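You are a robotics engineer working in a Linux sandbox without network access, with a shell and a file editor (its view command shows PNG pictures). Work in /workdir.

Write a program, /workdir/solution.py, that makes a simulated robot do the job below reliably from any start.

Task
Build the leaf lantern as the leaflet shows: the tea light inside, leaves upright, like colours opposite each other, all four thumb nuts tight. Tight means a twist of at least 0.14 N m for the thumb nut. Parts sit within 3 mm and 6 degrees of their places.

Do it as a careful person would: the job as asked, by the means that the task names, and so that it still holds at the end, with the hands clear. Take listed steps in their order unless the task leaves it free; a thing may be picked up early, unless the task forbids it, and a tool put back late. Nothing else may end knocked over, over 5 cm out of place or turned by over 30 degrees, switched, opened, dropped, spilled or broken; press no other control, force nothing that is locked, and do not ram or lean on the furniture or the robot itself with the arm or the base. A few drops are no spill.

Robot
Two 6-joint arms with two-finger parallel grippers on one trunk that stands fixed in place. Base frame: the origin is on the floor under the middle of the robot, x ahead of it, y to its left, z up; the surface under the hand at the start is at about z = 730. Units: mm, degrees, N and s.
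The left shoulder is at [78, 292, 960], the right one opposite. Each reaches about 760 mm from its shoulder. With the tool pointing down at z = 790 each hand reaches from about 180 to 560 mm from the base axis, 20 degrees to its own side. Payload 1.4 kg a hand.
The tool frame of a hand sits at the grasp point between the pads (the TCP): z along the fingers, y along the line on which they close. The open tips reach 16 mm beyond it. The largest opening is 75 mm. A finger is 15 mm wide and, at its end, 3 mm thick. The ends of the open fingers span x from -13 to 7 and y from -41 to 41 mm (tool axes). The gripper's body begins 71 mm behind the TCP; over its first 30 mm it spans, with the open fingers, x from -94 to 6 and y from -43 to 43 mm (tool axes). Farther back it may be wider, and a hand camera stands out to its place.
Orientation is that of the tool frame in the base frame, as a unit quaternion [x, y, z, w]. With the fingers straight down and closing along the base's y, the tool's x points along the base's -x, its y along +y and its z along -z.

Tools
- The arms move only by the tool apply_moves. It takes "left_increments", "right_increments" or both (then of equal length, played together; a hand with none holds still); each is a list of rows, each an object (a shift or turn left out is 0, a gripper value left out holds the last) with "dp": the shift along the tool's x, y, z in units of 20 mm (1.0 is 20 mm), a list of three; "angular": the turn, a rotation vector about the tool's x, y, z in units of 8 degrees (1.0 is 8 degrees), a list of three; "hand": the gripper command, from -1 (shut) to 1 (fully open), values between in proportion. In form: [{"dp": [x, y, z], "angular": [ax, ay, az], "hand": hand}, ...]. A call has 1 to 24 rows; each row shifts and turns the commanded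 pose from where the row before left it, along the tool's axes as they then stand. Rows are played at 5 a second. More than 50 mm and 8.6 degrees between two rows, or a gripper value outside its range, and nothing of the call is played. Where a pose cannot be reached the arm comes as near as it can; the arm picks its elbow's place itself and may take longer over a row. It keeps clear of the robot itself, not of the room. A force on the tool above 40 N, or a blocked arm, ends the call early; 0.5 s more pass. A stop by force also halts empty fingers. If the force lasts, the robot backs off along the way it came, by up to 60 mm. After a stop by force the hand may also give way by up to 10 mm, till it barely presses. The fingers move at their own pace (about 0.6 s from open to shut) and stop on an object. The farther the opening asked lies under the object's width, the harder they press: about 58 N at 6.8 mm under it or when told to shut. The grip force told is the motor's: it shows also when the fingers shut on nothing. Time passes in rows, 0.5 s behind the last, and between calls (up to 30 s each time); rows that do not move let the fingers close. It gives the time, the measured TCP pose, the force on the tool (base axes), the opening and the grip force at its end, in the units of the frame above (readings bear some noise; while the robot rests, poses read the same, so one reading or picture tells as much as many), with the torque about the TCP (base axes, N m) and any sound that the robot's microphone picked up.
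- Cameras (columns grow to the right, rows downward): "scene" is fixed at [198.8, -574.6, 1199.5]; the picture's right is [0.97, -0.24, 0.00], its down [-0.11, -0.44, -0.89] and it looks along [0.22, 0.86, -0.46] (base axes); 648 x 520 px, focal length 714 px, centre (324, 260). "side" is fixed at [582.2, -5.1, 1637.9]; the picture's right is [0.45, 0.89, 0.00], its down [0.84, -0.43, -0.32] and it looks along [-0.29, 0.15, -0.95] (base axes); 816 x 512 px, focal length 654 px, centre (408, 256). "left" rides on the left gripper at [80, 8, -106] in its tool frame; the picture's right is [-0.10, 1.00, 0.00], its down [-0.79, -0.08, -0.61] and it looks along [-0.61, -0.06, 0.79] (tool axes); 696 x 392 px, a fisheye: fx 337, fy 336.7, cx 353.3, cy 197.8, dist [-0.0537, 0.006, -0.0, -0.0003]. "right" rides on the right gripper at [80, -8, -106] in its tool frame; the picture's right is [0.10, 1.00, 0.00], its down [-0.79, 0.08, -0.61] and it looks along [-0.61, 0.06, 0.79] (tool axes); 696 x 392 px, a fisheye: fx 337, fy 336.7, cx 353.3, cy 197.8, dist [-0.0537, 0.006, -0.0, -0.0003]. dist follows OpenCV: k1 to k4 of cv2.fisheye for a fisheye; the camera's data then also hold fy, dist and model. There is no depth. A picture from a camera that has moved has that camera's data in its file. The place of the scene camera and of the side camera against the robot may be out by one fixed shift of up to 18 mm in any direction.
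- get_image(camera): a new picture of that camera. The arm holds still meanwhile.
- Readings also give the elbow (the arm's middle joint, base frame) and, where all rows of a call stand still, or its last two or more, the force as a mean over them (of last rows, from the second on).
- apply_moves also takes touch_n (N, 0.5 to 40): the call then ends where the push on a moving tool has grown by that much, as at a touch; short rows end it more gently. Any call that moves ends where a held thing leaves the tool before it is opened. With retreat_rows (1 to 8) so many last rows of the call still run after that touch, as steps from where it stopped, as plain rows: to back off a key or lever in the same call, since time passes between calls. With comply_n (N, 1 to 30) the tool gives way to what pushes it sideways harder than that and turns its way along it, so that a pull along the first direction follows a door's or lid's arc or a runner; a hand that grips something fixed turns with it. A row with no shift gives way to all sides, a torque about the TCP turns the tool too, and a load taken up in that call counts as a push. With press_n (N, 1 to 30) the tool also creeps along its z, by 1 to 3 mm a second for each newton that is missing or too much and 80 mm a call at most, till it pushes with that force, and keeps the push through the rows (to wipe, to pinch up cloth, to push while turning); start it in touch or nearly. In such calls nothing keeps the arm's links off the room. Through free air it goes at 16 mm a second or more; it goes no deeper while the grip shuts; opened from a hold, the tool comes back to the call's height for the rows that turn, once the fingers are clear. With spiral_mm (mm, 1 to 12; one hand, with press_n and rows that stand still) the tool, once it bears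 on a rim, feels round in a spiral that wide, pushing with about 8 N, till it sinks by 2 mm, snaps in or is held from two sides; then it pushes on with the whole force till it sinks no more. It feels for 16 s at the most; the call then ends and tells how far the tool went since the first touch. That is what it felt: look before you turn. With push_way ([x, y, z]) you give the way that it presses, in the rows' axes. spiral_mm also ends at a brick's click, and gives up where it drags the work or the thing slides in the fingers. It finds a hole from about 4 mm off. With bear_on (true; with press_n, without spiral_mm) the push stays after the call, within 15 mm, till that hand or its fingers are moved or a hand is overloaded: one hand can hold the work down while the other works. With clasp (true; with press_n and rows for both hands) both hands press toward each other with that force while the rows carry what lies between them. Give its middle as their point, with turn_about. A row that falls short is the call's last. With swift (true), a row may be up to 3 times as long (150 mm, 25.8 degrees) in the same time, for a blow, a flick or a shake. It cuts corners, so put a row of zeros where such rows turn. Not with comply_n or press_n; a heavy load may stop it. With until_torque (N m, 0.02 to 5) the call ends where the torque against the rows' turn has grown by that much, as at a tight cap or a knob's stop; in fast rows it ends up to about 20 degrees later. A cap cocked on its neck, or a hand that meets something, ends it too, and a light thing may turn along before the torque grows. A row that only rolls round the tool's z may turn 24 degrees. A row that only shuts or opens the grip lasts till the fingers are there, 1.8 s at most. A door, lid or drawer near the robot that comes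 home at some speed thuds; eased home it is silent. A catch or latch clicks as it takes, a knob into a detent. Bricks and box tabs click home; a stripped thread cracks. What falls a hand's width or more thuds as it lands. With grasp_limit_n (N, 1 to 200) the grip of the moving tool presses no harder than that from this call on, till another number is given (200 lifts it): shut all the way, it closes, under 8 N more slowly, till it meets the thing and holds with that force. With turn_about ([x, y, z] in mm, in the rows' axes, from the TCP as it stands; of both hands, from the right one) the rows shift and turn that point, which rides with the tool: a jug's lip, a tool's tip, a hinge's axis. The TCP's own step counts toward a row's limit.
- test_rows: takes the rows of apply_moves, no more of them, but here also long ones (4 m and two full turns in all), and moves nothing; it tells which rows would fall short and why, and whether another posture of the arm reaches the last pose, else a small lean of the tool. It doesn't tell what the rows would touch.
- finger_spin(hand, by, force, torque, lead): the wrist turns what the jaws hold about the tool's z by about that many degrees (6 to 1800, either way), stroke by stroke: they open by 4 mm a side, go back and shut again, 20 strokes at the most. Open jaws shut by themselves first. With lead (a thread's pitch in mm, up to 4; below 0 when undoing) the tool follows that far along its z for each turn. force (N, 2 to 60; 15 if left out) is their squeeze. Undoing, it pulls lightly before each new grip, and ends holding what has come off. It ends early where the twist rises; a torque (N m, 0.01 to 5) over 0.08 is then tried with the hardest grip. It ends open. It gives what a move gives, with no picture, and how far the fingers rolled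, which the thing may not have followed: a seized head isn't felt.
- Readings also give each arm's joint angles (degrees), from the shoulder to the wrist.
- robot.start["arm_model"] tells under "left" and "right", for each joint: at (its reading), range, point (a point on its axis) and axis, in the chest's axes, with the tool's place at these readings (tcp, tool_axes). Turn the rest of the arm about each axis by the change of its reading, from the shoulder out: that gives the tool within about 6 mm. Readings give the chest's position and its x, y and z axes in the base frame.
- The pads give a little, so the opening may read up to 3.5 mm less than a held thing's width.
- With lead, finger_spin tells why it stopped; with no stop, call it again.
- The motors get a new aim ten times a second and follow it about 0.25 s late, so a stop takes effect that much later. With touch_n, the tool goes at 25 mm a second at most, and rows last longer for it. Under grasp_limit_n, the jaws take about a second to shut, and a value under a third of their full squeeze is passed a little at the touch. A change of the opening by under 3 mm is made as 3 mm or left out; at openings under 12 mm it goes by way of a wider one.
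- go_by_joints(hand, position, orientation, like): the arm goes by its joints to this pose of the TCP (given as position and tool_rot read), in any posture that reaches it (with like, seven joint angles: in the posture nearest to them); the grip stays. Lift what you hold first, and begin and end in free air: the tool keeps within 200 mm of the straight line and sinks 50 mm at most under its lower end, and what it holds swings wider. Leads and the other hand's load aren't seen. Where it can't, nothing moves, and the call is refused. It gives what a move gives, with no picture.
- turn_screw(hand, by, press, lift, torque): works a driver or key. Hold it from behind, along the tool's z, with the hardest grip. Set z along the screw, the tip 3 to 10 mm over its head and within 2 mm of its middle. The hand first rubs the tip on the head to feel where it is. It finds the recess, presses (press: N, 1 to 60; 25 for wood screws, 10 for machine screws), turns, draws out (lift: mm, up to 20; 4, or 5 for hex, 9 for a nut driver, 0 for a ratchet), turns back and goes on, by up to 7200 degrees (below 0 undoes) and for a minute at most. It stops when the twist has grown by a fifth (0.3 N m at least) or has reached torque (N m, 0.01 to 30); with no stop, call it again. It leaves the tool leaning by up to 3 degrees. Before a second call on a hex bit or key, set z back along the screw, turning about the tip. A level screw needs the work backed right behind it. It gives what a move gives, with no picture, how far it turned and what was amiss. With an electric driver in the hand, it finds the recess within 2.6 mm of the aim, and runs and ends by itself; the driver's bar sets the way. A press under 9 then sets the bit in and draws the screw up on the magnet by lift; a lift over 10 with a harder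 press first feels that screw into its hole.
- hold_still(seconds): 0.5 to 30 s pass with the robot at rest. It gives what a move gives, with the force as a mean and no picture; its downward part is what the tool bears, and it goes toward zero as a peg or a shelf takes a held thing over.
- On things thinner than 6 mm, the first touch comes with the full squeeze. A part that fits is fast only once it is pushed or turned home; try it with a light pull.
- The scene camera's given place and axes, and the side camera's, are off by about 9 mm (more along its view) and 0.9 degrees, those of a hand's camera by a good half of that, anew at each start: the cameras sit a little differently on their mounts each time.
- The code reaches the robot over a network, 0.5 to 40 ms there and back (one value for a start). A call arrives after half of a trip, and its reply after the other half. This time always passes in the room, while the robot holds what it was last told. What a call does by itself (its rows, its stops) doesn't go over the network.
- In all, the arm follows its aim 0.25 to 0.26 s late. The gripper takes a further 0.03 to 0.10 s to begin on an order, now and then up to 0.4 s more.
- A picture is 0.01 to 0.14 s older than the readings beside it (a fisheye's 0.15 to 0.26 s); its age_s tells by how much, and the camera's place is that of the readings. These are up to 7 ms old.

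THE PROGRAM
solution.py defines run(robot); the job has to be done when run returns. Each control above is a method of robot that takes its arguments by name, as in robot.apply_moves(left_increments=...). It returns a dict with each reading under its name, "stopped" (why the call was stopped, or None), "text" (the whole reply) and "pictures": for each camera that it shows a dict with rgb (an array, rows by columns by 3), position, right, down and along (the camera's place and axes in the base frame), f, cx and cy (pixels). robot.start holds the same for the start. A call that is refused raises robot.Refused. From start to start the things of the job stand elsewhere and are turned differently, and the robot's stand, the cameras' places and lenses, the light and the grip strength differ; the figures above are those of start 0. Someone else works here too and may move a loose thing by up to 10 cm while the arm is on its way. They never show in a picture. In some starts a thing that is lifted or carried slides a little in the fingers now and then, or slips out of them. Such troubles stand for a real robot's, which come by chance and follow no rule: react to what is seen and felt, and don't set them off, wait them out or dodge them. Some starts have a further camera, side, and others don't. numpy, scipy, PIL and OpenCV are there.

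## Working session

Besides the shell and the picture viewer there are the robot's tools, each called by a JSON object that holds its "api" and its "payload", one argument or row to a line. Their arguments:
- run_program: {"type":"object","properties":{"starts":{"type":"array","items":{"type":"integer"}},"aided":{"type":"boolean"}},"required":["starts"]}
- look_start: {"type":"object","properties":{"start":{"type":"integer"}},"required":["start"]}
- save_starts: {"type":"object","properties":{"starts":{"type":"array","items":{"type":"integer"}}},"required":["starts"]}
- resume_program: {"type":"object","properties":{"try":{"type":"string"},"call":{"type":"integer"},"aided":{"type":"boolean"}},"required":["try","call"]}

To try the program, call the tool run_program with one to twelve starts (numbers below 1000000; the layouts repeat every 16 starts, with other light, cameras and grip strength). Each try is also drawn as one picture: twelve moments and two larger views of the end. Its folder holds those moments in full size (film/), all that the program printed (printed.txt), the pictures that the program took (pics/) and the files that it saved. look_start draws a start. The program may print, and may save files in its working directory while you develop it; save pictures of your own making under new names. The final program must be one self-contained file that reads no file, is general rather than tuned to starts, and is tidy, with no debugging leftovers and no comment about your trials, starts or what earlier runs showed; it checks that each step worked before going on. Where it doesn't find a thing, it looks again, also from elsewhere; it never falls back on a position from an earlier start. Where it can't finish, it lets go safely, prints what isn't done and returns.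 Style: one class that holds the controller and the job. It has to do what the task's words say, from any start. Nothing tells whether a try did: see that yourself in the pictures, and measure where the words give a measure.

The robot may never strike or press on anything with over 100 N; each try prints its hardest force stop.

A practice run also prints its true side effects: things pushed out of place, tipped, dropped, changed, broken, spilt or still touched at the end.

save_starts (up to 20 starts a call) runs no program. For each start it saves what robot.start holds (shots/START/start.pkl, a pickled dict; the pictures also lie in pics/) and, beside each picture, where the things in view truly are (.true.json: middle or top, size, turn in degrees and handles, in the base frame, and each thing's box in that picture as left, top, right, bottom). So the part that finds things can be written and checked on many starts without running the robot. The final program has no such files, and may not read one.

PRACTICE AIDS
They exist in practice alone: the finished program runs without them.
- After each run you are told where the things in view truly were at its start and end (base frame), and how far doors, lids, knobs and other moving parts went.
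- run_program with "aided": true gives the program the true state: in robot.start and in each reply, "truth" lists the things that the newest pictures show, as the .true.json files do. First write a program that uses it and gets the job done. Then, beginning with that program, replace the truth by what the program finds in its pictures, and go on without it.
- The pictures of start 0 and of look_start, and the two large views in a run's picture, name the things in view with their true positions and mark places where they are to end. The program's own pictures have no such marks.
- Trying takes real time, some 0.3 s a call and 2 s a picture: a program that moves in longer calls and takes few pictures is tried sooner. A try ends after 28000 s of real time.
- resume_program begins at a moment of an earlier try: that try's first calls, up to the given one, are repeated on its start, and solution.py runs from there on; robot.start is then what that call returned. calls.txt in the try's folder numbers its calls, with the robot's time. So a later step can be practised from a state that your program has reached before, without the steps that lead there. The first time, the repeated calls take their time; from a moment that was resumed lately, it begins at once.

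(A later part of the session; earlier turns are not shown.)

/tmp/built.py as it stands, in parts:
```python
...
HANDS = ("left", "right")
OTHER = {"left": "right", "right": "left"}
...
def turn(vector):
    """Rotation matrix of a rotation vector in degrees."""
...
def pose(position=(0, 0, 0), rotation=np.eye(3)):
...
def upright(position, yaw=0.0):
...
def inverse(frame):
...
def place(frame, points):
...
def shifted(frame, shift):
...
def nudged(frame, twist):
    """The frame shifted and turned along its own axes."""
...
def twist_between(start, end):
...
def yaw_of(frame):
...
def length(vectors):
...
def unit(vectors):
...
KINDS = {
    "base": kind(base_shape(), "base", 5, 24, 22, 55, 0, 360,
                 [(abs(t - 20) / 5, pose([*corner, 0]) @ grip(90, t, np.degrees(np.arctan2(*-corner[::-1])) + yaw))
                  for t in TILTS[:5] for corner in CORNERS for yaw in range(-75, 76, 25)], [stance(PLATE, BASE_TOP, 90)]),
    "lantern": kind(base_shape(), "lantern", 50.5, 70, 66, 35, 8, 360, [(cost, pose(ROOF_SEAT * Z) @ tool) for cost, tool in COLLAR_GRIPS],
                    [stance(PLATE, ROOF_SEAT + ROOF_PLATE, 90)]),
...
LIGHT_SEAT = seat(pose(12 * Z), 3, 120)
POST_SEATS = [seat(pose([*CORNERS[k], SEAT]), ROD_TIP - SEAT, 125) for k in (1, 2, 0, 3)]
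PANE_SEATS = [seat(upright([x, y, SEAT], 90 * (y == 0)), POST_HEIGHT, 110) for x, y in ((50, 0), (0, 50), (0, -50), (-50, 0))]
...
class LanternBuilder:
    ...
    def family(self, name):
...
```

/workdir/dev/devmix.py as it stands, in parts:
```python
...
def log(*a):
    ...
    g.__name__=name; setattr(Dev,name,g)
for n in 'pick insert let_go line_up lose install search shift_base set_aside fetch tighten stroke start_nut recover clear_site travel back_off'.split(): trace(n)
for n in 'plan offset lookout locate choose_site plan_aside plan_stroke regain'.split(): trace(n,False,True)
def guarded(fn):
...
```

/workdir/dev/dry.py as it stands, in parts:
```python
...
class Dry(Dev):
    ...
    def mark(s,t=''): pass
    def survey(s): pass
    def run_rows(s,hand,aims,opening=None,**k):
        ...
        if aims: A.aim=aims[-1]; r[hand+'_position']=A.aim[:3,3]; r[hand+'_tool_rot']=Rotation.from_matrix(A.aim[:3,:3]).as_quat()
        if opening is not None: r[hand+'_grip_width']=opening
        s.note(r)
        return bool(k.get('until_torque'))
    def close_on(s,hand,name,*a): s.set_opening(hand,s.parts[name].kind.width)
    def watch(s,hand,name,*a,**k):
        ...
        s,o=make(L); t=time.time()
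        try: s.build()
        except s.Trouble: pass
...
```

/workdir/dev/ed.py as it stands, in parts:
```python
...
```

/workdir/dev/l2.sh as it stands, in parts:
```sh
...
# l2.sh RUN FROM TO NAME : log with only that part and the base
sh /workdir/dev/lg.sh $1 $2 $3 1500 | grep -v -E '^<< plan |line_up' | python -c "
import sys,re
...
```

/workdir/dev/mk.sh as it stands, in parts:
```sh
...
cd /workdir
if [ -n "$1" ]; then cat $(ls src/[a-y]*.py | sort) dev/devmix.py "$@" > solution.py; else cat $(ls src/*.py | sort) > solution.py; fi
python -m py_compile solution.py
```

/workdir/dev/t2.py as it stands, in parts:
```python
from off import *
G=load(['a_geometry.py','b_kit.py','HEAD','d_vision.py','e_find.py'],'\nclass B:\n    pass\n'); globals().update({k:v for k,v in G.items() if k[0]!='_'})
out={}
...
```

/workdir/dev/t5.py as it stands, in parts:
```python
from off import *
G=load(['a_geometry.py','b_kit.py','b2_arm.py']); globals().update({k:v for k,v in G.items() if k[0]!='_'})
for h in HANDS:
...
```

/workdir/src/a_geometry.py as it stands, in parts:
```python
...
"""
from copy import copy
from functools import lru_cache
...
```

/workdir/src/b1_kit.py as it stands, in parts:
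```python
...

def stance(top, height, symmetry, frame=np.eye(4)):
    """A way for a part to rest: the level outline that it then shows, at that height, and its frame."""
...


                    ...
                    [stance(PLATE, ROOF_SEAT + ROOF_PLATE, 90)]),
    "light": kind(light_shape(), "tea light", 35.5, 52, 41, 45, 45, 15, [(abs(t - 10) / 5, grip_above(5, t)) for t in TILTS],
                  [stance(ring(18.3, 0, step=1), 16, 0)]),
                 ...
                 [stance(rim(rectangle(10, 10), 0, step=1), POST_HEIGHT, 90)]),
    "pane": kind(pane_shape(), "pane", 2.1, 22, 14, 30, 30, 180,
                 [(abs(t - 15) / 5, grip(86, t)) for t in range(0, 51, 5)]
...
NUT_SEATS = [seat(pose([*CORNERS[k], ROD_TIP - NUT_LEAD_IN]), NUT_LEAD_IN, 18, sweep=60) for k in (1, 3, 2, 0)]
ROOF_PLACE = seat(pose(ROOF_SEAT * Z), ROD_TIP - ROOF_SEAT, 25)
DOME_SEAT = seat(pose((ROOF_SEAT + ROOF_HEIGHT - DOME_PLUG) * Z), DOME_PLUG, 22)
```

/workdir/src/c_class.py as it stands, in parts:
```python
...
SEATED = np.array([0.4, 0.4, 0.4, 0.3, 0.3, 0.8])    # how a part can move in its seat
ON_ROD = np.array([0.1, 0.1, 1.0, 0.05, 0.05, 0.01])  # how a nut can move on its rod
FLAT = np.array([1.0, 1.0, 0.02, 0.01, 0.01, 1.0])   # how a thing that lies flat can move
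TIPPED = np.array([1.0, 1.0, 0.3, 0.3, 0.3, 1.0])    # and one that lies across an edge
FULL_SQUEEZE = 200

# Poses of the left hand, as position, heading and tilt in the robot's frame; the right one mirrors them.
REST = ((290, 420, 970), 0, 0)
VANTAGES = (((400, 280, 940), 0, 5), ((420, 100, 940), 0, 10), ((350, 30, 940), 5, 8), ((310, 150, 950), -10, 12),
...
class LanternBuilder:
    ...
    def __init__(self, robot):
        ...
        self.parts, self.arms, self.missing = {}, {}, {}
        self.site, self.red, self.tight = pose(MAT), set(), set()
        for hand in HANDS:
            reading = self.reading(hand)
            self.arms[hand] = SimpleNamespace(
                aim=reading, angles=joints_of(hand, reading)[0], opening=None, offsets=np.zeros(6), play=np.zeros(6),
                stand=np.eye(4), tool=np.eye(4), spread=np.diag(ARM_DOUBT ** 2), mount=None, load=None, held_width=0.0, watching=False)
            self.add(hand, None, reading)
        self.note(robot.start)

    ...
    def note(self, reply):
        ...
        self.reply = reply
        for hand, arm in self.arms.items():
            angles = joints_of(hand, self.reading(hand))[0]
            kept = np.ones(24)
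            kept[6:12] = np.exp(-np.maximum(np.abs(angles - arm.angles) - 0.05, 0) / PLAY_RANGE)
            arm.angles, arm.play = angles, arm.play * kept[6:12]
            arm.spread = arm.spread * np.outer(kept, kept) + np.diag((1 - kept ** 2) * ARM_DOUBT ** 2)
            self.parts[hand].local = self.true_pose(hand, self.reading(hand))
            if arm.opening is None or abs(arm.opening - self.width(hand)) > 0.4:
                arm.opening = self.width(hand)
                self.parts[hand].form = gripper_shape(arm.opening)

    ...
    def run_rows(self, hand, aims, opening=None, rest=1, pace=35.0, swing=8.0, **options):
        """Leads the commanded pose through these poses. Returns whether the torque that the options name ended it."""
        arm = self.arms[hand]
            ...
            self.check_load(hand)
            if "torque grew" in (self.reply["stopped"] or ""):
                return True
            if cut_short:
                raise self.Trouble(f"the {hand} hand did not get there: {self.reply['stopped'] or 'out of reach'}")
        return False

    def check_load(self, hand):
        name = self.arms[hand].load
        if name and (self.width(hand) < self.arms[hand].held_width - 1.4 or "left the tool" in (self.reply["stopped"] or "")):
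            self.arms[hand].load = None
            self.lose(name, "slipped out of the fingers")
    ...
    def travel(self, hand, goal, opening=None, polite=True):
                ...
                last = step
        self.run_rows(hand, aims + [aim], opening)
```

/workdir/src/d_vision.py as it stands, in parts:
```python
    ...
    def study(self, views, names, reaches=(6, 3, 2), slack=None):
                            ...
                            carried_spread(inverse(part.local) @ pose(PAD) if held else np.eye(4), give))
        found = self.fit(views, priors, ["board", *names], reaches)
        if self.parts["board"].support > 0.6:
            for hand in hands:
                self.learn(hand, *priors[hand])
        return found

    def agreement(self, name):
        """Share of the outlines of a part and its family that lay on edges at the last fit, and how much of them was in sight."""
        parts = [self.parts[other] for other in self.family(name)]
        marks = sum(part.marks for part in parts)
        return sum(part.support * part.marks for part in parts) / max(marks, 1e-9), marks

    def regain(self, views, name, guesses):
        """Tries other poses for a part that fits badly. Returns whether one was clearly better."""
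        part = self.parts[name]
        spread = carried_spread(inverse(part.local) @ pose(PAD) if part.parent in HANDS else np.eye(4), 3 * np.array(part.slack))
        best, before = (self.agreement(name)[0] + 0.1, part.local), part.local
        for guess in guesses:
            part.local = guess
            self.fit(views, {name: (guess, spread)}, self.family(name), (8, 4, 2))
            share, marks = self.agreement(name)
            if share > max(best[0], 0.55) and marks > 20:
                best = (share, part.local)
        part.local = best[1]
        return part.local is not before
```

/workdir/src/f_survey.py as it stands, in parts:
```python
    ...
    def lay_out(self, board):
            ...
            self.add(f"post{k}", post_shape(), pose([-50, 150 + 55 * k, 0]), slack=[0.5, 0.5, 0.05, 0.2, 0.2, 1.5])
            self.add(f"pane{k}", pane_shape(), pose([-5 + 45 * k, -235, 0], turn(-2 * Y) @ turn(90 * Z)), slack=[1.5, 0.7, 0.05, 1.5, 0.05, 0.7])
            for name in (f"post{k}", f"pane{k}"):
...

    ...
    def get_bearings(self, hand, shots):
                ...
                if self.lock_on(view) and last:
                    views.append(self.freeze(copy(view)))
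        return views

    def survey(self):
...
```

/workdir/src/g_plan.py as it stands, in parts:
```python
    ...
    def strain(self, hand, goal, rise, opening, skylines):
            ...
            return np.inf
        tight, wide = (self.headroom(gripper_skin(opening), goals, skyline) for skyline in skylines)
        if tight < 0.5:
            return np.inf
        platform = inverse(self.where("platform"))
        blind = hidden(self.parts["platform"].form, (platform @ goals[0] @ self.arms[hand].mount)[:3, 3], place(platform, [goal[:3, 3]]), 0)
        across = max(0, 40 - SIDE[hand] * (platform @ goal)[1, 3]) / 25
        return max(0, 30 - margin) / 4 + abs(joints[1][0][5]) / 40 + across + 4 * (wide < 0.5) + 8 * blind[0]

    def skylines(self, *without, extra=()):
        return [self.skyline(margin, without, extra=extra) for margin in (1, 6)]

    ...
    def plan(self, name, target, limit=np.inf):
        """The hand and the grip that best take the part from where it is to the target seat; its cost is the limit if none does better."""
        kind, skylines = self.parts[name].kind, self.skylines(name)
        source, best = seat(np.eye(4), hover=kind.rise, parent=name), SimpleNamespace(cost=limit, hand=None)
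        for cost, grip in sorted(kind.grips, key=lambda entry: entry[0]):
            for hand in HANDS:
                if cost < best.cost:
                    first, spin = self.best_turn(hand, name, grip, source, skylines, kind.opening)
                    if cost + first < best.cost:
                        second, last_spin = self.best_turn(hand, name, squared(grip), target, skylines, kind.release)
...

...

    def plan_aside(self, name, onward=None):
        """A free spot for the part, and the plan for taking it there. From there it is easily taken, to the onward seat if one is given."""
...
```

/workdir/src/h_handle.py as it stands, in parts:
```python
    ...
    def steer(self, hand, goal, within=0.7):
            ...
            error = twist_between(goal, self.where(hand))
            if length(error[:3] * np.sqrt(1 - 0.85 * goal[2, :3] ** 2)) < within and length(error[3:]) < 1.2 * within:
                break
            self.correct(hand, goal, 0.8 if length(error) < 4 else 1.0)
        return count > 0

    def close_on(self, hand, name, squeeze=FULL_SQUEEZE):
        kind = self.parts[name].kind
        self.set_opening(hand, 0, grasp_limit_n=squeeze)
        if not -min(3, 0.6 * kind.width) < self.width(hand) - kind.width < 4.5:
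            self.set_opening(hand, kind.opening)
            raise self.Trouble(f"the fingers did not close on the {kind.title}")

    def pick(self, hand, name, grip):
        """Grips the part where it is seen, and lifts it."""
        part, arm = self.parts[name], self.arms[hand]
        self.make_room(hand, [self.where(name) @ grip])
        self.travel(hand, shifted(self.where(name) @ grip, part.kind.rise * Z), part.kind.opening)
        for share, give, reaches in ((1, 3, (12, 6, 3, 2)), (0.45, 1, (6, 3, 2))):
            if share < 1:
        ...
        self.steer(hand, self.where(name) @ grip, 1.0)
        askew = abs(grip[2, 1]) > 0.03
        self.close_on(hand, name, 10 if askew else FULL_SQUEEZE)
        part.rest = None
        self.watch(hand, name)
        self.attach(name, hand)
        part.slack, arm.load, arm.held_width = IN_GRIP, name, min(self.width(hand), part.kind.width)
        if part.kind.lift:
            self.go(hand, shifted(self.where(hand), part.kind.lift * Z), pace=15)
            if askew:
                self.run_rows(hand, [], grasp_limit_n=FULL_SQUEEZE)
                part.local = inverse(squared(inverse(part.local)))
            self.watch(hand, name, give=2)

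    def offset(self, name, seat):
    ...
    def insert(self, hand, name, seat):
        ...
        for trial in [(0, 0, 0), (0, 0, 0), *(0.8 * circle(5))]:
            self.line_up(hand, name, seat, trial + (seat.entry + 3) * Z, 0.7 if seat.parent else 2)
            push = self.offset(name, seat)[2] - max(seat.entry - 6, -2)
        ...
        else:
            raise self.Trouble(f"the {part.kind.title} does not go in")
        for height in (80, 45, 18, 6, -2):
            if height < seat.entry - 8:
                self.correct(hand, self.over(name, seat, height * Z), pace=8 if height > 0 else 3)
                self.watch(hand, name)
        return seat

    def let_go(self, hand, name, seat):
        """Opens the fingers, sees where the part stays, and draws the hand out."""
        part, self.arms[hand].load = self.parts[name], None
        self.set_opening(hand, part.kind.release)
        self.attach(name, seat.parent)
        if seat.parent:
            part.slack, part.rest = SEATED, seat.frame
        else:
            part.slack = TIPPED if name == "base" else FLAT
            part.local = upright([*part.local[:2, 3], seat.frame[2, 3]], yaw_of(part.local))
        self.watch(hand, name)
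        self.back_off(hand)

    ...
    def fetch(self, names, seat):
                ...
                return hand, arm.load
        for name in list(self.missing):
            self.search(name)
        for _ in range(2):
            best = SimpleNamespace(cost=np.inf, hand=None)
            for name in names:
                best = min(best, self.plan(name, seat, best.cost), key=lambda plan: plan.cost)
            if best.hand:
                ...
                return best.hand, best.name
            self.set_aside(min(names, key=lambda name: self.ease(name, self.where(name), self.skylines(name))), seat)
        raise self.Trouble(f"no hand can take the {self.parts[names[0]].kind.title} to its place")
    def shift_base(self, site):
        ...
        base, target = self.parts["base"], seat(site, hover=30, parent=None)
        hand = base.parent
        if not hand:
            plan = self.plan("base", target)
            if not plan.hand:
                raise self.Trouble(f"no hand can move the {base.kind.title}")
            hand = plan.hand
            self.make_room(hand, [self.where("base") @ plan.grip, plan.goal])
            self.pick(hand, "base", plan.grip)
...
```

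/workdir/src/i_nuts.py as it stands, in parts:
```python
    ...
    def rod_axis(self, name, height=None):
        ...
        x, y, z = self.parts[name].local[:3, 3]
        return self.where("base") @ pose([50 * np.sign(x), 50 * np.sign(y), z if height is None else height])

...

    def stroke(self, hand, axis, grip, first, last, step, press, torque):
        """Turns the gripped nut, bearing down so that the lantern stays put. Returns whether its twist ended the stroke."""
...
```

```bash
cd /workdir; cat > /tmp/e2.py <<'E'
import sys; sys.path.insert(0,'/workdir/dev')
from ed import sub
# kit
sub('b1_kit.py','''def stance(top,''','''def centred(tool, square):
    """The same for a grip as it was seen, with the part's axis midway between the pads and, if it is square, a face flat on them."""
    pads = tool @ pose(PAD)
    across = unit(pads[:3, 1] * [1, 1, 0]).round(0 if square else 9)
    return pose(pads[:3, 3] - (pads[:3, 3] @ across) * across, turn(np.degrees(np.cross(pads[:3, 1], across))) @ pads[:3, :3]) @ pose(-PAD)


def stance(top,''')
sub('b1_kit.py','"pane", 2.1, 22, 14, 30, 30, 180','"pane", 2.1, 22, 14, 32, 36, 180')
sub('b1_kit.py','''[(abs(t - 10) / 5, grip_above(5, t)) for t in TILTS]''','''[(abs(t - 10) / 5, grip_above(5, t)) for t in (*TILTS, 25, 35)]''')
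sub('b1_kit.py','''ROOF_PLACE = seat(''','''RACK_SLOTS = [seat(upright([-5 + 45 * k, -235, 0], 90), 21, 32, None) for k in range(4)]
ROOF_PLACE = seat(''')
sub('b2_arm.py','ON_ROD = np.array([0.1, 0.1, 1.0,','ON_ROD = np.array([0.1, 0.1, 0.4,')
# class
sub('c_class.py','''        self.site, self.red, self.tight = pose(MAT), set(), set()
''','''        self.site, self.red, self.tight = pose(MAT), set(), set()
        self.twists, self.barred = {name: [] for name in NUTS}, []
''')
sub('c_class.py','load=None, held_width=0.0, watching=False)','load=None, held_width=0.0, release=0.0,\n                watching=False)')
sub('c_class.py','''through these poses. Returns whether the torque that the options name ended it."""''','''through these poses."""''')
sub('c_class.py','''            if "torque grew" in (self.reply["stopped"] or ""):
                return True
            if cut_short:
                raise self.Trouble(f"the {hand} hand did not get there: {self.reply['stopped'] or 'out of reach'}")
        return False
''','''            if cut_short:
                self.bar(hand, self.true_pose(hand, last), f"did not get there: {self.reply['stopped'] or 'out of reach'}")

    def bar(self, hand, goal, reason):
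        """Gives up on a pose; later plans keep away from it."""
        self.barred.append((hand, goal))
        raise self.Trouble(f"the {hand} hand {reason}")
''')
sub('c_class.py','''        self.run_rows(hand, aims + [aim], opening)''','''        self.run_rows(hand, aims + [aim], opening)
        if length(twist_between(aim, self.reading(hand))[:3]) > 7:
            self.arms[hand].aim = self.reading(hand)''')
sub('c_class.py','''            self.add(hand, None, reading)
''','''            self.add(hand, None, reading)
''')
# vision
sub('d_vision.py','''        found = self.fit(views, priors, ["board", *names], reaches)
        if self.parts["board"].support > 0.6:
            for hand in hands:
                self.learn(hand, *priors[hand])
        return found
''','''        found = self.fit(views, priors, ["board", *names], reaches)
        if self.parts["board"].support < 0.65 and self.follow_board(views, priors, names):
            priors.update({hand: self.expected(hand) for hand in hands})
            found = self.fit(views, priors, ["board", *names], reaches)
        if self.parts["board"].support > 0.55:
            for hand in hands:
                self.learn(hand, *priors[hand])
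        return found

    def follow_board(self, views, priors, names):
        """The board lies loose on the table. Where it fits badly, sees whether it has slid, and returns whether so."""
        board, before = self.parts["board"], self.parts["board"].support
        if board.marks < 40:
            return False
        kept = {name: copy(part) for name, part in self.parts.items()}
        self.note(self.reply)
        self.fit(views, {"board": (board.local, np.diag(np.square([8, 8, 0.3, 0.1, 0.1, 1.5])))}, ["board"], (24, 16, 10, 6, 3, 2))
        slide = inverse(upright([*board.local[:2, 3], 0], yaw_of(board.local)))
        slid = board.support > max(0.75, before + 0.2) and np.diag(board.spread)[:2].max() < 1
        for name, part in kept.items():
            vars(self.parts[name]).update(vars(part))
        if slid:
            for arm in self.arms.values():
                arm.stand = slide @ arm.stand
            self.parts["platform"].local = slide @ self.parts["platform"].local
            self.note(self.reply)
            for name in names:
                self.parts[name].local = priors[name][0]
        return slid
''')
# survey
sub('f_survey.py','''                    views.append(self.freeze(copy(view)))
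        return views''','''                    views.append(self.freeze(copy(view)))
                    self.parts["platform"].local = self.arms[hand].stand
        return views''')
sub('f_survey.py','''pose([-5 + 45 * k, -235, 0], turn(-2 * Y) @ turn(90 * Z))''','''nudged(RACK_SLOTS[k].frame, [0, 0, 0, -2, 0, 0])''')
# plan
sub('g_plan.py','''        tight, wide = (self.headroom(gripper_skin(opening), goals, skyline) for skyline in skylines)
        if tight < 0.5:
            return np.inf
''','''        failures = sum(length(twist_between(goal, barred) / [1, 1, 5, 0.3, 0.3, 0.3]) < 30 for other, barred in self.barred if other == hand)
        cramped = [self.headroom(gripper_skin(opening), goals, skyline) < 0.5 for skyline in skylines]
        if cramped[0] or failures > 1:
            return np.inf
''')
sub('g_plan.py','+ across + 4 * (wide < 0.5) + 8 * blind[0]','+ across + 3 * sum(cramped) + 8 * blind[0] + 8 * failures')
sub('g_plan.py','for margin in (1, 6)]','for margin in (1, 3, 6)]')
sub('g_plan.py','''        kind, skylines = self.parts[name].kind, self.skylines(name)
        source, best = seat(np.eye(4), hover=kind.rise, parent=name), SimpleNamespace(cost=limit, hand=None)
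        for cost, grip in sorted(kind.grips, key=lambda entry: entry[0]):
            for hand in HANDS:
                if cost < best.cost:
                    first, spin = self.best_turn(hand, name, grip, source, skylines, kind.opening)
''','''        part, kind, skylines = self.parts[name], self.parts[name].kind, self.skylines(name)
        source, best = seat(np.eye(4), hover=kind.rise, parent=name), SimpleNamespace(cost=limit, hand=None)
        held = part.parent in HANDS
        for cost, grip in [(0, inverse(part.local))] if held else sorted(kind.grips, key=lambda entry: entry[0]):
            for hand in [part.parent] if held else HANDS:
                if cost < best.cost:
                    first, spin = (0, np.eye(4)) if held else self.best_turn(hand, name, grip, source, skylines, kind.opening)
''')
s=open('/workdir/src/g_plan.py').read()
i=s.index('    def plan_aside(')
s=s[:i]+'''    def free_spots(self, name):
        """Seats on the board for a part that is to be put down, the handiest first."""
        part = self.parts[name]
        if name in PANES:
            others = [self.where(other)[:3, 3] for other in PANES if other in self.parts and other != name]
            yield from (slot for slot in RACK_SLOTS if all(length(slot.frame[:3, 3] - other) > 20 for other in others))
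            return
        radius = length(part.kind.skin[:, :2]).max()
        taken, ground = self.skyline(int(radius) + 22, [name], extra=[self.lane(self.site)]), self.skyline(int(radius), self.parts)
        spots = np.mgrid[radius + 12 - BOARD[0]:BOARD[0] - radius:16, radius + 12 - BOARD[1]:BOARD[1] - radius:16, 0:1].reshape(3, -1).T
        spots = spots[(taken(spots) < 1.5) & (ground(spots) == 0)]
        handy = length(place(inverse(self.where("platform")), spots)[:, :2] - [350, 0])
        spots = spots[np.argsort(length(spots - self.where(name)[:3, 3]) + handy)]
        while len(spots):
            yield seat(upright(spots[0], yaw_of(self.where(name))), hover=part.kind.lift, parent=None)
            spots = spots[length(spots - spots[0]) > 30]

    def plan_aside(self, name, onward=None):
        """A free spot for the part, and the plan for taking it there. From there it is easily taken, to the onward seat if one is given."""
        part, later, best = self.parts[name], self.surroundings(name, self.site), (np.inf, None, None)
        for count, spot in enumerate(self.free_spots(name)):
            if count > (5 if best[0] < np.inf else 40):
                break
            cost = self.ease(name, spot.frame, later)
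            if onward and cost < best[0]:
                self.parts[name] = SimpleNamespace(**dict(vars(part), local=spot.frame, parent=None))
                cost, self.parts[name] = self.plan(name, onward).cost, part
            if cost < best[0]:
                plan = self.plan(name, spot, best[0] - cost)
                if plan.hand:
                    best = (cost + plan.cost, plan, spot)
        if best[1] is None:
            raise self.Trouble(f"no hand can take the {part.kind.title} from where it is")
        return best[1:]
'''
open('/workdir/src/g_plan.py','w').write(s)
# handle
sub('h_handle.py','''            if length(error[:3] * np.sqrt(1 - 0.85 * goal[2, :3] ** 2)) < within and length(error[3:]) < 1.2 * within:
                break
            self.correct(hand, goal, 0.8 if length(error) < 4 else 1.0)
''','''            if length(error[:3] * np.sqrt(1 - 0.9 * goal[2, :3] ** 2)) < within and length(error[3:]) < 1.2 * within:
                break
            self.correct(hand, goal, 0.8 if length(error) < 4 else 1.0)
            if self.reply[hand + "_force"][2] > 8 or length((self.arms[hand].aim - self.reading(hand))[:2, 3]) > 14:
                self.bar(hand, goal, "is held up by something")
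''')
sub('h_handle.py','''        kind = self.parts[name].kind
        self.set_opening(hand, 0, grasp_limit_n=squeeze)
        if not -min(3, 0.6 * kind.width) < self.width(hand) - kind.width < 4.5:
            self.set_opening(hand, kind.opening)
            raise self.Trouble(f"the fingers did not close on the {kind.title}")
''','''        kind = self.parts[name].kind
        self.arms[hand].release = kind.release
        self.set_opening(hand, 0, grasp_limit_n=squeeze)
        if not -min(3, 0.6 * kind.width) < self.width(hand) - kind.width < (4.5 if squeeze == FULL_SQUEEZE else 7):
            self.lose(name, "was not between the fingers")
''')
sub('h_handle.py','''        part, arm = self.parts[name], self.arms[hand]
        self.make_room(''','''        part, arm = self.parts[name], self.arms[hand]
        if arm.load == name:
            return
        self.make_room(''')
sub('h_handle.py','''        askew = abs(grip[2, 1]) > 0.03
        self.close_on(hand, name, 10 if askew else FULL_SQUEEZE)
        part.rest = None
        self.watch(hand, name)
        self.attach(name, hand)
        part.slack, arm.load, arm.held_width = IN_GRIP, name, min(self.width(hand), part.kind.width)
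        if part.kind.lift:
            self.go(hand, shifted(self.where(hand), part.kind.lift * Z), pace=15)
            if askew:
                self.run_rows(hand, [], grasp_limit_n=FULL_SQUEEZE)
                part.local = inverse(squared(inverse(part.local)))
            self.watch(hand, name, give=2)
''','''        askew, taken = abs(grip[2, 1]) > 0.03, inverse(self.where(name)) @ self.where(hand)
        self.close_on(hand, name, 8 if askew else FULL_SQUEEZE)
        part.rest = None
        if not askew:
            self.watch(hand, name)
            taken = inverse(self.where(name)) @ self.where(hand)
        part.parent, part.local = hand, inverse(centred(taken, name in POSTS + PANES) if part.kind.lift else taken)
        part.slack, arm.load, arm.held_width = IN_GRIP, name, min(self.width(hand), part.kind.width)
        if part.kind.lift:
            self.run_rows(hand, [shifted(arm.aim, part.kind.lift * Z)], pace=8 if askew else 15, rest=2)
            if askew:
                if self.width(hand) > part.kind.width + 1.5:
                    self.run_rows(hand, [shifted(arm.aim, 12 * Z)], pace=8, rest=2)
                self.run_rows(hand, [], grasp_limit_n=FULL_SQUEEZE)
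            self.watch(hand, name, give=2)
''')
sub('h_handle.py','0.7 if seat.parent else 2)','0.7 if seat.entry else 2)')
sub('h_handle.py','''            raise self.Trouble(f"the {part.kind.title} does not go in")
        for height in (80, 45, 18, 6, -2):
            if height < seat.entry - 8:
                self.correct(hand, self.over(name, seat, height * Z), pace=8 if height > 0 else 3)
                self.watch(hand, name)
        return seat
''','''            self.bar(hand, work[0], f"does not get the {part.kind.title} in")
        for height in (80, 45, 18, 6, -2, -2):
            if height < min(seat.entry - 8, self.offset(name, seat)[2] - 3.5):
                self.correct(hand, self.over(name, seat, height * Z), pace=8 if height > 0 else 3)
                self.watch(hand, name)
                if self.offset(name, seat)[2] > height + 8:
                    break
        if self.offset(name, seat)[2] > 1.8:
            self.bar(hand, work[0], f"does not get the {part.kind.title} right down")
        return seat
''')
sub('h_handle.py','''        self.set_opening(hand, part.kind.release)
        self.attach(name, seat.parent)
        if seat.parent:
            part.slack, part.rest = SEATED, seat.frame
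        else:
            part.slack = TIPPED if name == "base" else FLAT
            part.local = upright([*part.local[:2, 3], seat.frame[2, 3]], yaw_of(part.local))
        self.watch''','''        self.attach(name, seat.parent)
        if seat.entry:
            part.slack, part.rest = SEATED, seat.frame
        else:
            part.slack = TIPPED if name == "base" else FLAT
            part.local = upright([*part.local[:2, 3], seat.frame[2, 3]], yaw_of(part.local))
        self.set_opening(hand, part.kind.release)
        self.watch''')
sub('h_handle.py','''        for hand, arm in self.arms.items():
            if arm.load:
                return hand, arm.load
        for name in list(self.missing):
            self.search(name)
        for _ in range(2):
            best = SimpleNamespace(cost=np.inf, hand=None)
            for name in names:
''','''        for name in list(self.missing):
            self.search(name)
        for _ in range(2):
            best, held = SimpleNamespace(cost=np.inf, hand=None), [name for name in names if self.parts[name].parent]
            for name in held or names:
''')
sub('h_handle.py','''            self.set_aside(min(names, key=''','''            self.set_aside(min(held or names, key=''')
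sub('h_handle.py','''        hand = base.parent
        if not hand:
            plan = self.plan("base", target)
            if not plan.hand:
                raise self.Trouble(f"no hand can move the {base.kind.title}")
            hand = plan.hand
''','''        hand = base.parent
        if not hand:
            plan = self.plan("base", target)
            if not plan.hand:
                raise self.Trouble(f"no hand can move the {base.kind.title}")
            hand = plan.hand
''')
s=open('/workdir/src/i_nuts.py').read()
i=s.index('    def stroke(')
s=s[:i]+'''    def stroke(self, hand, name, grip, first, last, press):
        """Turns the gripped nut, bearing down so that the lantern stays put. Returns the last twists, beyond those of its free run."""
        part, twists = self.parts[name], self.twists[name]
        aims = self.round_rod(hand, self.rod_axis(name), grip, first, last, 12, PITCH)
        self.run_rows(hand, [shifted(aim, -press * Z) for aim in aims], rest=2, swing=12.4, swift=True)
        part.local = shifted(part.local, PITCH * (last - first) / 360 * Z)
        twists.append(self.reply[hand + "_torque"][2])
        return np.array(twists[-5:]) - np.median(twists)

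    def ease_off(self, hand, name, grip, yaw):
        """Takes the push and the twist off the nut, and opens the fingers."""
        self.go(hand, self.rod_axis(name) @ upright([0, 0, 0], yaw + 2) @ grip, rest=0)
        self.set_opening(hand, self.parts[name].kind.release)

    def start_nut(self, hand, name, seat):
        """Gives the nut that has just been set on its rod a first turn, and leaves it there."""
        part, grip = self.parts[name], inverse(self.parts[name].local)
        yaw = yaw_of(seat.frame)
        part.parent, part.local, part.slack, self.arms[hand].load = "base", seat.frame, ON_ROD, None
        self.stroke(hand, name, grip, yaw, yaw - seat.sweep, 3)
        self.ease_off(hand, name, grip, yaw - seat.sweep)
        self.watch(hand, name)
        self.back_off(hand)

    def take_nut(self, hand, name, grip, yaw):
        """Closes the fingers on a nut that is on its rod."""
        for within in (6, np.inf):
            self.watch(hand, name, (8, 4, 2))
            goal = self.rod_axis(name) @ upright([0, 0, 0], yaw) @ grip
            if length(twist_between(goal, self.where(hand))[:3]) < within:
                break
            self.correct(hand, goal, pace=12)
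        self.steer(hand, goal, 1.2)
        self.close_on(hand, name)

    def tighten(self, name, twist):
        """Runs a nut down its rod, stroke by stroke, and turns it on in small steps until it has this twist."""
        hand, grip, first, last = self.plan_stroke(name)
        self.make_room(hand, [self.rod_axis(name) @ upright([0, 0, 0], yaw) @ grip for yaw in np.linspace(first, last, 7)])
        self.travel(hand, self.rod_axis(name) @ upright(25 * Z, first) @ grip, self.parts[name].kind.release)
        self.arms[OTHER[hand]].watching = False
        felt = np.array(self.twists[name][-5:]) - np.median(self.twists[name])
        for _ in range(int(10 * 360 / (first - last)) + 3):
            self.take_nut(hand, name, grip, first)
            yaw, left, done = first, 360 * (self.parts[name].local[2, 3] - NUT_DOWN) / PITCH, False
            if left > 170 and felt[-1] < 0.12:
                yaw = max(last, first - left + 40)
                felt = self.stroke(hand, name, grip, first, yaw, 5)
            while left <= 170 + 1e9 * (felt[-1] >= 0.12) and yaw > last and not done:
                step = 15 if felt[-1] < 0.07 else 7
                felt, yaw = self.stroke(hand, name, grip, yaw, yaw - step, 11), yaw - step
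                done = felt[-1] > twist and felt[-2] > 0.09 or felt.min() > 0.16
            self.ease_off(hand, name, grip, yaw)
            if done:
                self.watch(hand, name)
                self.back_off(hand)
                return
            self.run_rows(hand, self.round_rod(hand, self.rod_axis(name), grip, yaw, first, 16), swing=17, swift=True)
        raise self.Trouble("the thumb nut does not come tight")
'''
s=s.replace('''z if height is None else height])''','''max(z, NUT_DOWN + 1.5) if height is None else height])''')
open('/workdir/src/i_nuts.py','w').write(s)
E
python /tmp/e2.py; sed -n 1,16p src/i_nuts.py
```

```text
    # ------------------------------------------------------------------------ turning the nuts

    def rod_axis(self, name, height=None):
        """A frame on the rod that bears the nut, square with the base, at the nut's foot or at that height."""
        x, y, z = self.parts[name].local[:3, 3]
        return self.where("base") @ pose([50 * np.sign(x), 50 * np.sign(y), z if height is None else height])

    def round_rod(self, hand, axis, grip, first, last, step, lead=0.0):
        """Aims that take the hand round the rod from the first yaw to the last."""
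        yaws = np.linspace(first, last, int(abs(last - first) / step) + 2)
        return [self.reading_for(hand, axis @ upright(lead * (yaw - first) / 360 * Z, yaw) @ grip) for yaw in yaws]

    def stroke(self, hand, axis, grip, first, last, step, press, torque):
        """Turns the gripped nut, bearing down so that the lantern stays put. Returns whether its twist ended the stroke."""
        aims = self.round_rod(hand, axis, grip, first, last, step, PITCH)Traceback (most recent call last):
  File "/tmp/e2.py", line 16, in <module>
    sub('b2_arm.py','ON_ROD = np.array([0.1, 0.1, 1.0,','ON_ROD = np.array([0.1, 0.1, 0.4,')
    ~~~^^^^^^^^^^^^^^^^^^^^^^^^^^^^^^^^^^^^^^^^^^^^^^^^^^^^^^^^^^^^^^^^^^^^^^^^^^^^^^^^^^^^^
  File "/workdir/dev/ed.py", line 2, in sub
    f='/workdir/'+(f if '/' in f else 'src/'+f); s=open(f).read(); assert s.count(a)>=1,(f,a); assert n==0 or s.count(a)==1,('many',f,a); open(f,'w').write(s.replace(a,b))
                                                                          ^^^^^^^^^^^^^
AssertionError: ('/workdir/src/b2_arm.py', 'ON_ROD = np.array([0.1, 0.1, 1.0,')
```

```bash
cd /workdir; python - <<'E'
s=open('/tmp/e2.py').read()
a=s.index("# kit"); b=s.index("sub('b2_arm.py'")
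s=s[:a]+s[b:].replace("sub('b2_arm.py'","sub('c_class.py'")
s=s[:s.index("s=open('/workdir/src/i_nuts.py')")]
open('/tmp/e2.py','w').write(s)
E
python /tmp/e2.py
cat > src/i_nuts.py <<'E'

    # ------------------------------------------------------------------------ turning the nuts

    def rod_axis(self, name, height=None):
        """A frame on the rod that bears the nut, square with the base, at the nut's foot or at that height."""
        x, y, z = self.parts[name].local[:3, 3]
        return self.where("base") @ pose([50 * np.sign(x), 50 * np.sign(y), height or max(z, NUT_DOWN + 1.5)])

    def round_rod(self, hand, name, grip, first, last, step):
        """Aims that take the hand round the nut from the first yaw to the last."""
        yaws = np.linspace(first, last, int(abs(last - first) / step) + 2)
        return [self.reading_for(hand, self.rod_axis(name) @ upright([0, 0, 0], yaw) @ grip) for yaw in yaws]

    def stroke(self, hand, name, grip, first, last, press):
        """Turns the gripped nut, with the command press mm too low so that the lantern stays put, and notes the twist."""
        aims = self.round_rod(hand, name, grip, first, last, 12)
        self.run_rows(hand, [shifted(aim, -press * Z) for aim in aims], rest=2, swing=12.4, swift=True)
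        self.parts[name].local = shifted(self.parts[name].local, PITCH * (last - first) / 360 * Z)
        self.twists[name].append(self.reply[hand + "_torque"][2])

    def felt(self, name):
        """The nut's last twists, beyond what is read while it runs free."""
        return np.array(self.twists[name][-5:]) - np.median(self.twists[name])

    def take_nut(self, hand, name, grip, yaw):
        """Closes the fingers on a nut that is on its rod."""
        for near in (6, np.inf):
            self.watch(hand, name, (8, 4, 2))
            goal = self.rod_axis(name) @ upright([0, 0, 0], yaw) @ grip
            if length(twist_between(goal, self.where(hand))[:3]) < near:
                break
            self.correct(hand, goal, pace=12)
        self.steer(hand, goal, 1.2)
        self.close_on(hand, name)

    def leave_nut(self, hand, name, grip, yaw):
        """Takes the push and the twist off the nut, and opens the fingers."""
        self.go(hand, self.rod_axis(name) @ upright([0, 0, 0], yaw + 2) @ grip, rest=0)
        self.set_opening(hand, self.parts[name].kind.release)

    def start_nut(self, hand, name, seat):
        """Gives the nut that has just been set on its rod a first turn, and leaves it there."""
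        part, grip, yaw = self.parts[name], inverse(self.parts[name].local), yaw_of(seat.frame)
        part.parent, part.local, part.slack, self.arms[hand].load = "base", seat.frame, ON_ROD, None
        self.stroke(hand, name, grip, yaw, yaw - seat.sweep, 3)
        self.leave_nut(hand, name, grip, yaw - seat.sweep)
        self.watch(hand, name)
        self.back_off(hand)

    def wind_up(self, hand, name, grip, yaw, last, twist):
        """Turns on in small steps, feeling after each. Returns the yaw that is reached, and whether the nut has that twist."""
        while yaw > last:
            step = 15 if self.felt(name)[-1] < 0.07 else 7
            self.stroke(hand, name, grip, yaw, yaw - step, 11)
            yaw, felt = yaw - step, self.felt(name)
            if felt[-1] > twist and felt[-2] > 0.09 or felt.min() > 0.16:
                return yaw, True
        return yaw, False

    def tighten(self, name, twist):
        """Runs a nut down its rod, stroke by stroke, until it takes this twist."""
        part, (hand, grip, first, last) = self.parts[name], self.plan_stroke(name)
        self.make_room(hand, [self.rod_axis(name) @ upright([0, 0, 0], yaw) @ grip for yaw in np.linspace(first, last, 7)])
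        self.travel(hand, self.rod_axis(name) @ upright(25 * Z, first) @ grip, part.kind.release)
        self.arms[OTHER[hand]].watching = False
        for _ in range(int(10 * 360 / (first - last)) + 3):
            self.take_nut(hand, name, grip, first)
            free_run = 360 * (part.local[2, 3] - NUT_DOWN) / PITCH - 40
            if free_run > 130 and self.felt(name)[-1] < 0.12:
                yaw, done = max(last, first - free_run), False
                self.stroke(hand, name, grip, first, yaw, 5)
            else:
                yaw, done = self.wind_up(hand, name, grip, first, last, twist)
            self.leave_nut(hand, name, grip, yaw)
            if done:
                self.back_off(hand)
                self.watch(hand, name)
                return
            self.run_rows(hand, self.round_rod(hand, name, grip, yaw, first, 16), swing=17, swift=True)
        raise self.Trouble("the thumb nut does not come tight")
E
cat > src/j_job.py <<'E'

    # ------------------------------------------------------------------------ the job

    def attempt(self, step, *arguments):
        """Does a step; after any trouble, frees the hands from the work and begins the step anew."""
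        for tries in range(1, TRIES + 1):
            try:
                if tries > 1:
                    self.recover()
                return step(*arguments)
            except self.Trouble:
                if tries == TRIES:
                    raise

    def recover(self):
        for hand, arm in self.arms.items():
            if not arm.load and self.width(hand) < arm.release - 3:
                self.set_opening(hand, arm.release)
            if arm.load != "base":
                self.back_off(hand)
                arm.aim = self.reading(hand)

    def waiting(self, names):
        """Those of the parts that are not yet built in."""
        return [name for name in names if name not in self.family("base")]

    def install(self, names, seat):
        """Builds one of these parts in at the seat, unless one is there. Returns its name."""
        for name in names:
            if name in self.family("base") and length(self.offset(name, seat)[:2]) < 10:
                return name
        hand, name = self.fetch(self.waiting(names), seat)
        seat = self.insert(hand, name, seat)
        if name in NUTS:
            self.start_nut(hand, name, seat)
        else:
            self.let_go(hand, name, seat)
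        return name

    def fasten(self, seat, twist):
        self.tighten(self.install(NUTS, seat), twist)

    def clear_site(self):
        """Moves what lies in the way of the base, or would be too close beside the lantern to be taken."""
        for name in list(self.missing):
            self.search(name)
        moving = length(self.site - self.where("base")).max() > 15
        for name in [arm.load for arm in self.arms.values() if arm.load]:
            self.set_aside(name)
        for name in self.loose():
            if moving and self.in_lane([name], self.site) or self.ease(name, self.where(name), self.surroundings(name, self.site)) > 14:
                self.set_aside(name)

    def bring_to(self, site):
        error = twist_between(site, self.where("base"))
        if self.parts["base"].parent or length(error[:2]) > 2 or abs(error[5]) > 3:
            self.shift_base(site)

    def build(self):
        """The steps of the leaflet. Yields the name of each before it is done."""
        yield "the tea light"
        self.survey()
        self.site = self.choose_site()
        if "light" in self.parts and self.plan("light", LIGHT_SEAT, 15).hand:
            self.attempt(self.install, ["light"], LIGHT_SEAT)
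        self.attempt(self.clear_site)
        self.attempt(self.bring_to, self.site)
        self.attempt(self.install, ["light"], LIGHT_SEAT)
        yield "the posts"
        for place_for_post in POST_SEATS:
            self.attempt(self.install, POSTS, place_for_post)
        yield "the panes"
        first = self.attempt(self.install, PANES, PANE_SEATS[0])
        alike = [name for name in PANES if (name in self.red) == (first in self.red)]
        for place_for_pane in PANE_SEATS[1:3]:
            self.attempt(self.install, [name for name in PANES if name not in alike], place_for_pane)
        self.attempt(self.install, alike, PANE_SEATS[3])
        yield "the roof"
        self.attempt(self.install, ["roof"], ROOF_PLACE)
        yield "the thumb nuts"
        for twist in (SNUG, TIGHT):
            for place_for_nut in NUT_SEATS:
                self.attempt(self.fasten, place_for_nut, twist)
        yield "the dome"
        self.parts["base"].kind = KINDS["lantern"]
        self.attempt(self.bring_to, pose(MAT))
        self.attempt(self.install, ["dome"], DOME_SEAT)

    def stand_down(self):
        """Puts down what the hands hold, and takes them clear of the work."""
        for hand, arm in self.arms.items():
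            if arm.load == "base":
                self.let_go(hand, "base", seat(pose(), parent=None))
            elif arm.load:
                self.set_aside(arm.load)
        for hand in HANDS:
            self.park(hand)

    def work(self):
        begun = []
        try:
            for step in self.build():
                begun.append(step)
            print("The lantern is built.")
        except (self.Trouble, self.robot.Refused) as trouble:
            print(f"The lantern is not finished: {begun[-1]} and all after that are not done, because {trouble}.")
        with suppress(self.Trouble, self.robot.Refused):
            if "base" in self.parts:
                self.attempt(self.stand_down)
E
cat > src/z_run.py <<'E'


def run(robot):
    LanternBuilder(robot).work()
E
python - <<'E'
import sys; sys.path.insert(0,'/workdir/dev')
from ed import sub
sub('a_geometry.py','from copy import copy','from contextlib import suppress\nfrom copy import copy')
sub('c_class.py','FULL_SQUEEZE = 200\n','FULL_SQUEEZE = 200\nSNUG, TIGHT = 0.14, 0.22                    # twists in N m, for the first and the second round over the nuts\nTRIES = 8\n')
sub('c_class.py','self.site, self.red, self.tight = pose(MAT), set(), set()','self.site, self.red = pose(MAT), set()')
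sub('h_handle.py','''        self.set_opening(hand, part.kind.release)
        self.watch(hand, name)
        self.back_off(hand)
''','''        self.set_opening(hand, part.kind.release)
        self.back_off(hand)
        self.watch(hand, name, (8, 4, 2))
''')
sub('h_handle.py','Opens the fingers, sees where the part stays, and draws the hand out.','Opens the fingers, draws the hand out, and sees where the part has stayed.')
sub('dev/devmix.py',"'pick insert let_go line_up lose install search shift_base set_aside fetch tighten stroke start_nut recover clear_site travel back_off'","'pick insert let_go line_up lose install search shift_base set_aside fetch tighten start_nut recover clear_site travel back_off bar'")
sub('dev/devmix.py',"plan_stroke regain'","plan_stroke regain follow_board'")
sub('dev/devmix.py',"    def survey(s):","    def stroke(s,hand,name,*a):\n        super().stroke(hand,name,*a); log('   stroke',name,a[1:],'felt',s.felt(name),'left %.2f'%(s.parts[name].local[2,3]-NUT_DOWN))\n    def survey(s):")
sub('dev/dry.py',"try: s.build()","try: list(s.build())")
sub('dev/dry.py',"        return bool(k.get('until_torque'))\n","")
sub('dev/dry.py',"if opening is not None: r[hand+'_grip_width']=opening","if opening is not None: r[hand+'_grip_width']=opening\n        r[hand+'_torque']=[0,0,.3 if 'swing' in k and k['swing']==12.4 and len(aims)<4 else 0]")
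sub('dev/dry.py',"    def close_on(","    def felt(s,name): return np.array([.3]*5)\n    def close_on(")
E
cat > dev/x8.py <<'E'

@guarded
def run(s):
    s.work()
E
sh dev/mk.sh dev/x8.py; cd dev; (python dry.py 0 1 3 5 > /tmp/d1.txt 2>&1 &  python dry.py 6 11 12 9 > /tmp/d2.txt 2>&1; wait); cat /tmp/d1.txt /tmp/d2.txt | cut -c1-600
```

```text
0 [350. 122.] 52s site[395.  20.] board[  45. -102.] base:l20 ASIDE light:r0 light:r25 post3:l30 post1:l20 post0:l20 post2:l20 pane0:r30 pane1:l20 pane2:r15 pane3:r15 roof:l20 nut0:r10 [r170] nut2:l10 [l170] nut3:l40 [l170] nut1:r15 [r170] [r170] [l170] [l170] [r170] base:l20 dome:l15
1 [450. -28.] 46s site[375. -40.] board[-75. -12.] light:r25 ASIDE nut1:l10 ASIDE nut2:l10 ASIDE nut3:r10 base:r20 post3:l40 post2:l20 post1:l20 post0:l20 pane0:r15 pane1:r15 pane2:r15 pane3:r15 roof:l20 nut3:r10 [r170] nut2:l10 [l170] nut1:l10 [l170] nut0:r0 [r170] [r170] [l170] [l170] [r170] base:r30 dome:r30
3 [400.  22.] 54s site[395. -40.] board[ -5. -62.] light:r25 ASIDE nut1:r10 base:r20 post2:l40 post3:l20 post1:l20 post0:l20 pane0:r20 pane1:r15 pane2:r15 pane3:r15 roof:l20 nut1:r10 [r170] nut0:l10 [l170] ASIDE nut3:r15 nut3:r20 [l140] nut2:r15 [r170] [r170] [l170] [l140] [r170] base:r20 dome:r20
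5 [500.  22.] 44s site[415. -40.] board[-85. -62.] ASIDE nut1:r10 ASIDE nut2:l10 ASIDE nut3:l10 ASIDE dome:r10 base:l20 light:r25 post2:l45 post3:l25 post1:l25 post0:l20 pane0:r25 pane1:r20 pane2:r30 pane3:r23r-17 roof:l20 (blind) nut2:r20 [r170] nut3:l10 [l170] nut0:l20 [l130] (blind) nut1:r0 [r170] [r170] [l170] [l130] [r170] base:r40 dome:r40
6 [350. -28.] 50s site[405. -28.] board[55.  0.] ASIDE light:l30 light:l25 post0:r20 post3:l20 post2:l20 post1:l20 pane0:r25 pane1:r20 pane2:r15 pane3:r15 roof:l20 nut1:r10 [r170] nut3:r10 [l170] nut0:l40 [l150] nut2:r0 [r170] [r170] [l170] [l150] [r170] dome:r10
11 [500. -78.] 43s site[415. -40.] board[-85.  38.] light:r25 ASIDE nut0:l40 ASIDE nut1:r10 ASIDE nut3:r10 base:r20 post0:r30 post3:l25 post2:l25 post1:l20 pane1:r25 pane0:r20 pane3:r21r15 pane2:r17r7 roof:l30 nut2:r10 [r170] nut0:l10 [l170] nut3:r20 [l130] nut1:r10 [r170] [r170] [l170] [l130] [r170] base:r30 dome:r30
12 [500. -28.] 47s site[415. -40.] board[-85. -12.] light:r30 ASIDE nut0:l10 ASIDE nut1:l10 ASIDE nut2:l10 ASIDE nut3:r10 base:r20 post3:l45 post2:l25 post1:l25 post0:l20 pane0:r25 pane1:r20 pane2:r17r-7 pane3:r21r-15 roof:l30 nut3:r10 [r170] nut2:l10 [l170] nut1:l20 [l130] (blind) nut0:r10 [r170] [r170] [l170] [l130] [r170] base:r30 dome:r40
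9 [400.  72.] 43s site[415. -40.] board[  15. -112.] light:l30 ASIDE nut1:r10 base:l20 post2:l45 post1:l25 post0:l25 post3:l20 pane0:r25 pane1:r20 pane2:r15 pane3:r15 roof:l20 nut1:r10 [r170] nut2:l10 [l170] nut0:l20 [l130] (blind) nut3:r10 [r170] [r170] [l170] [l130] [r170] base:l20 dome:r30
```

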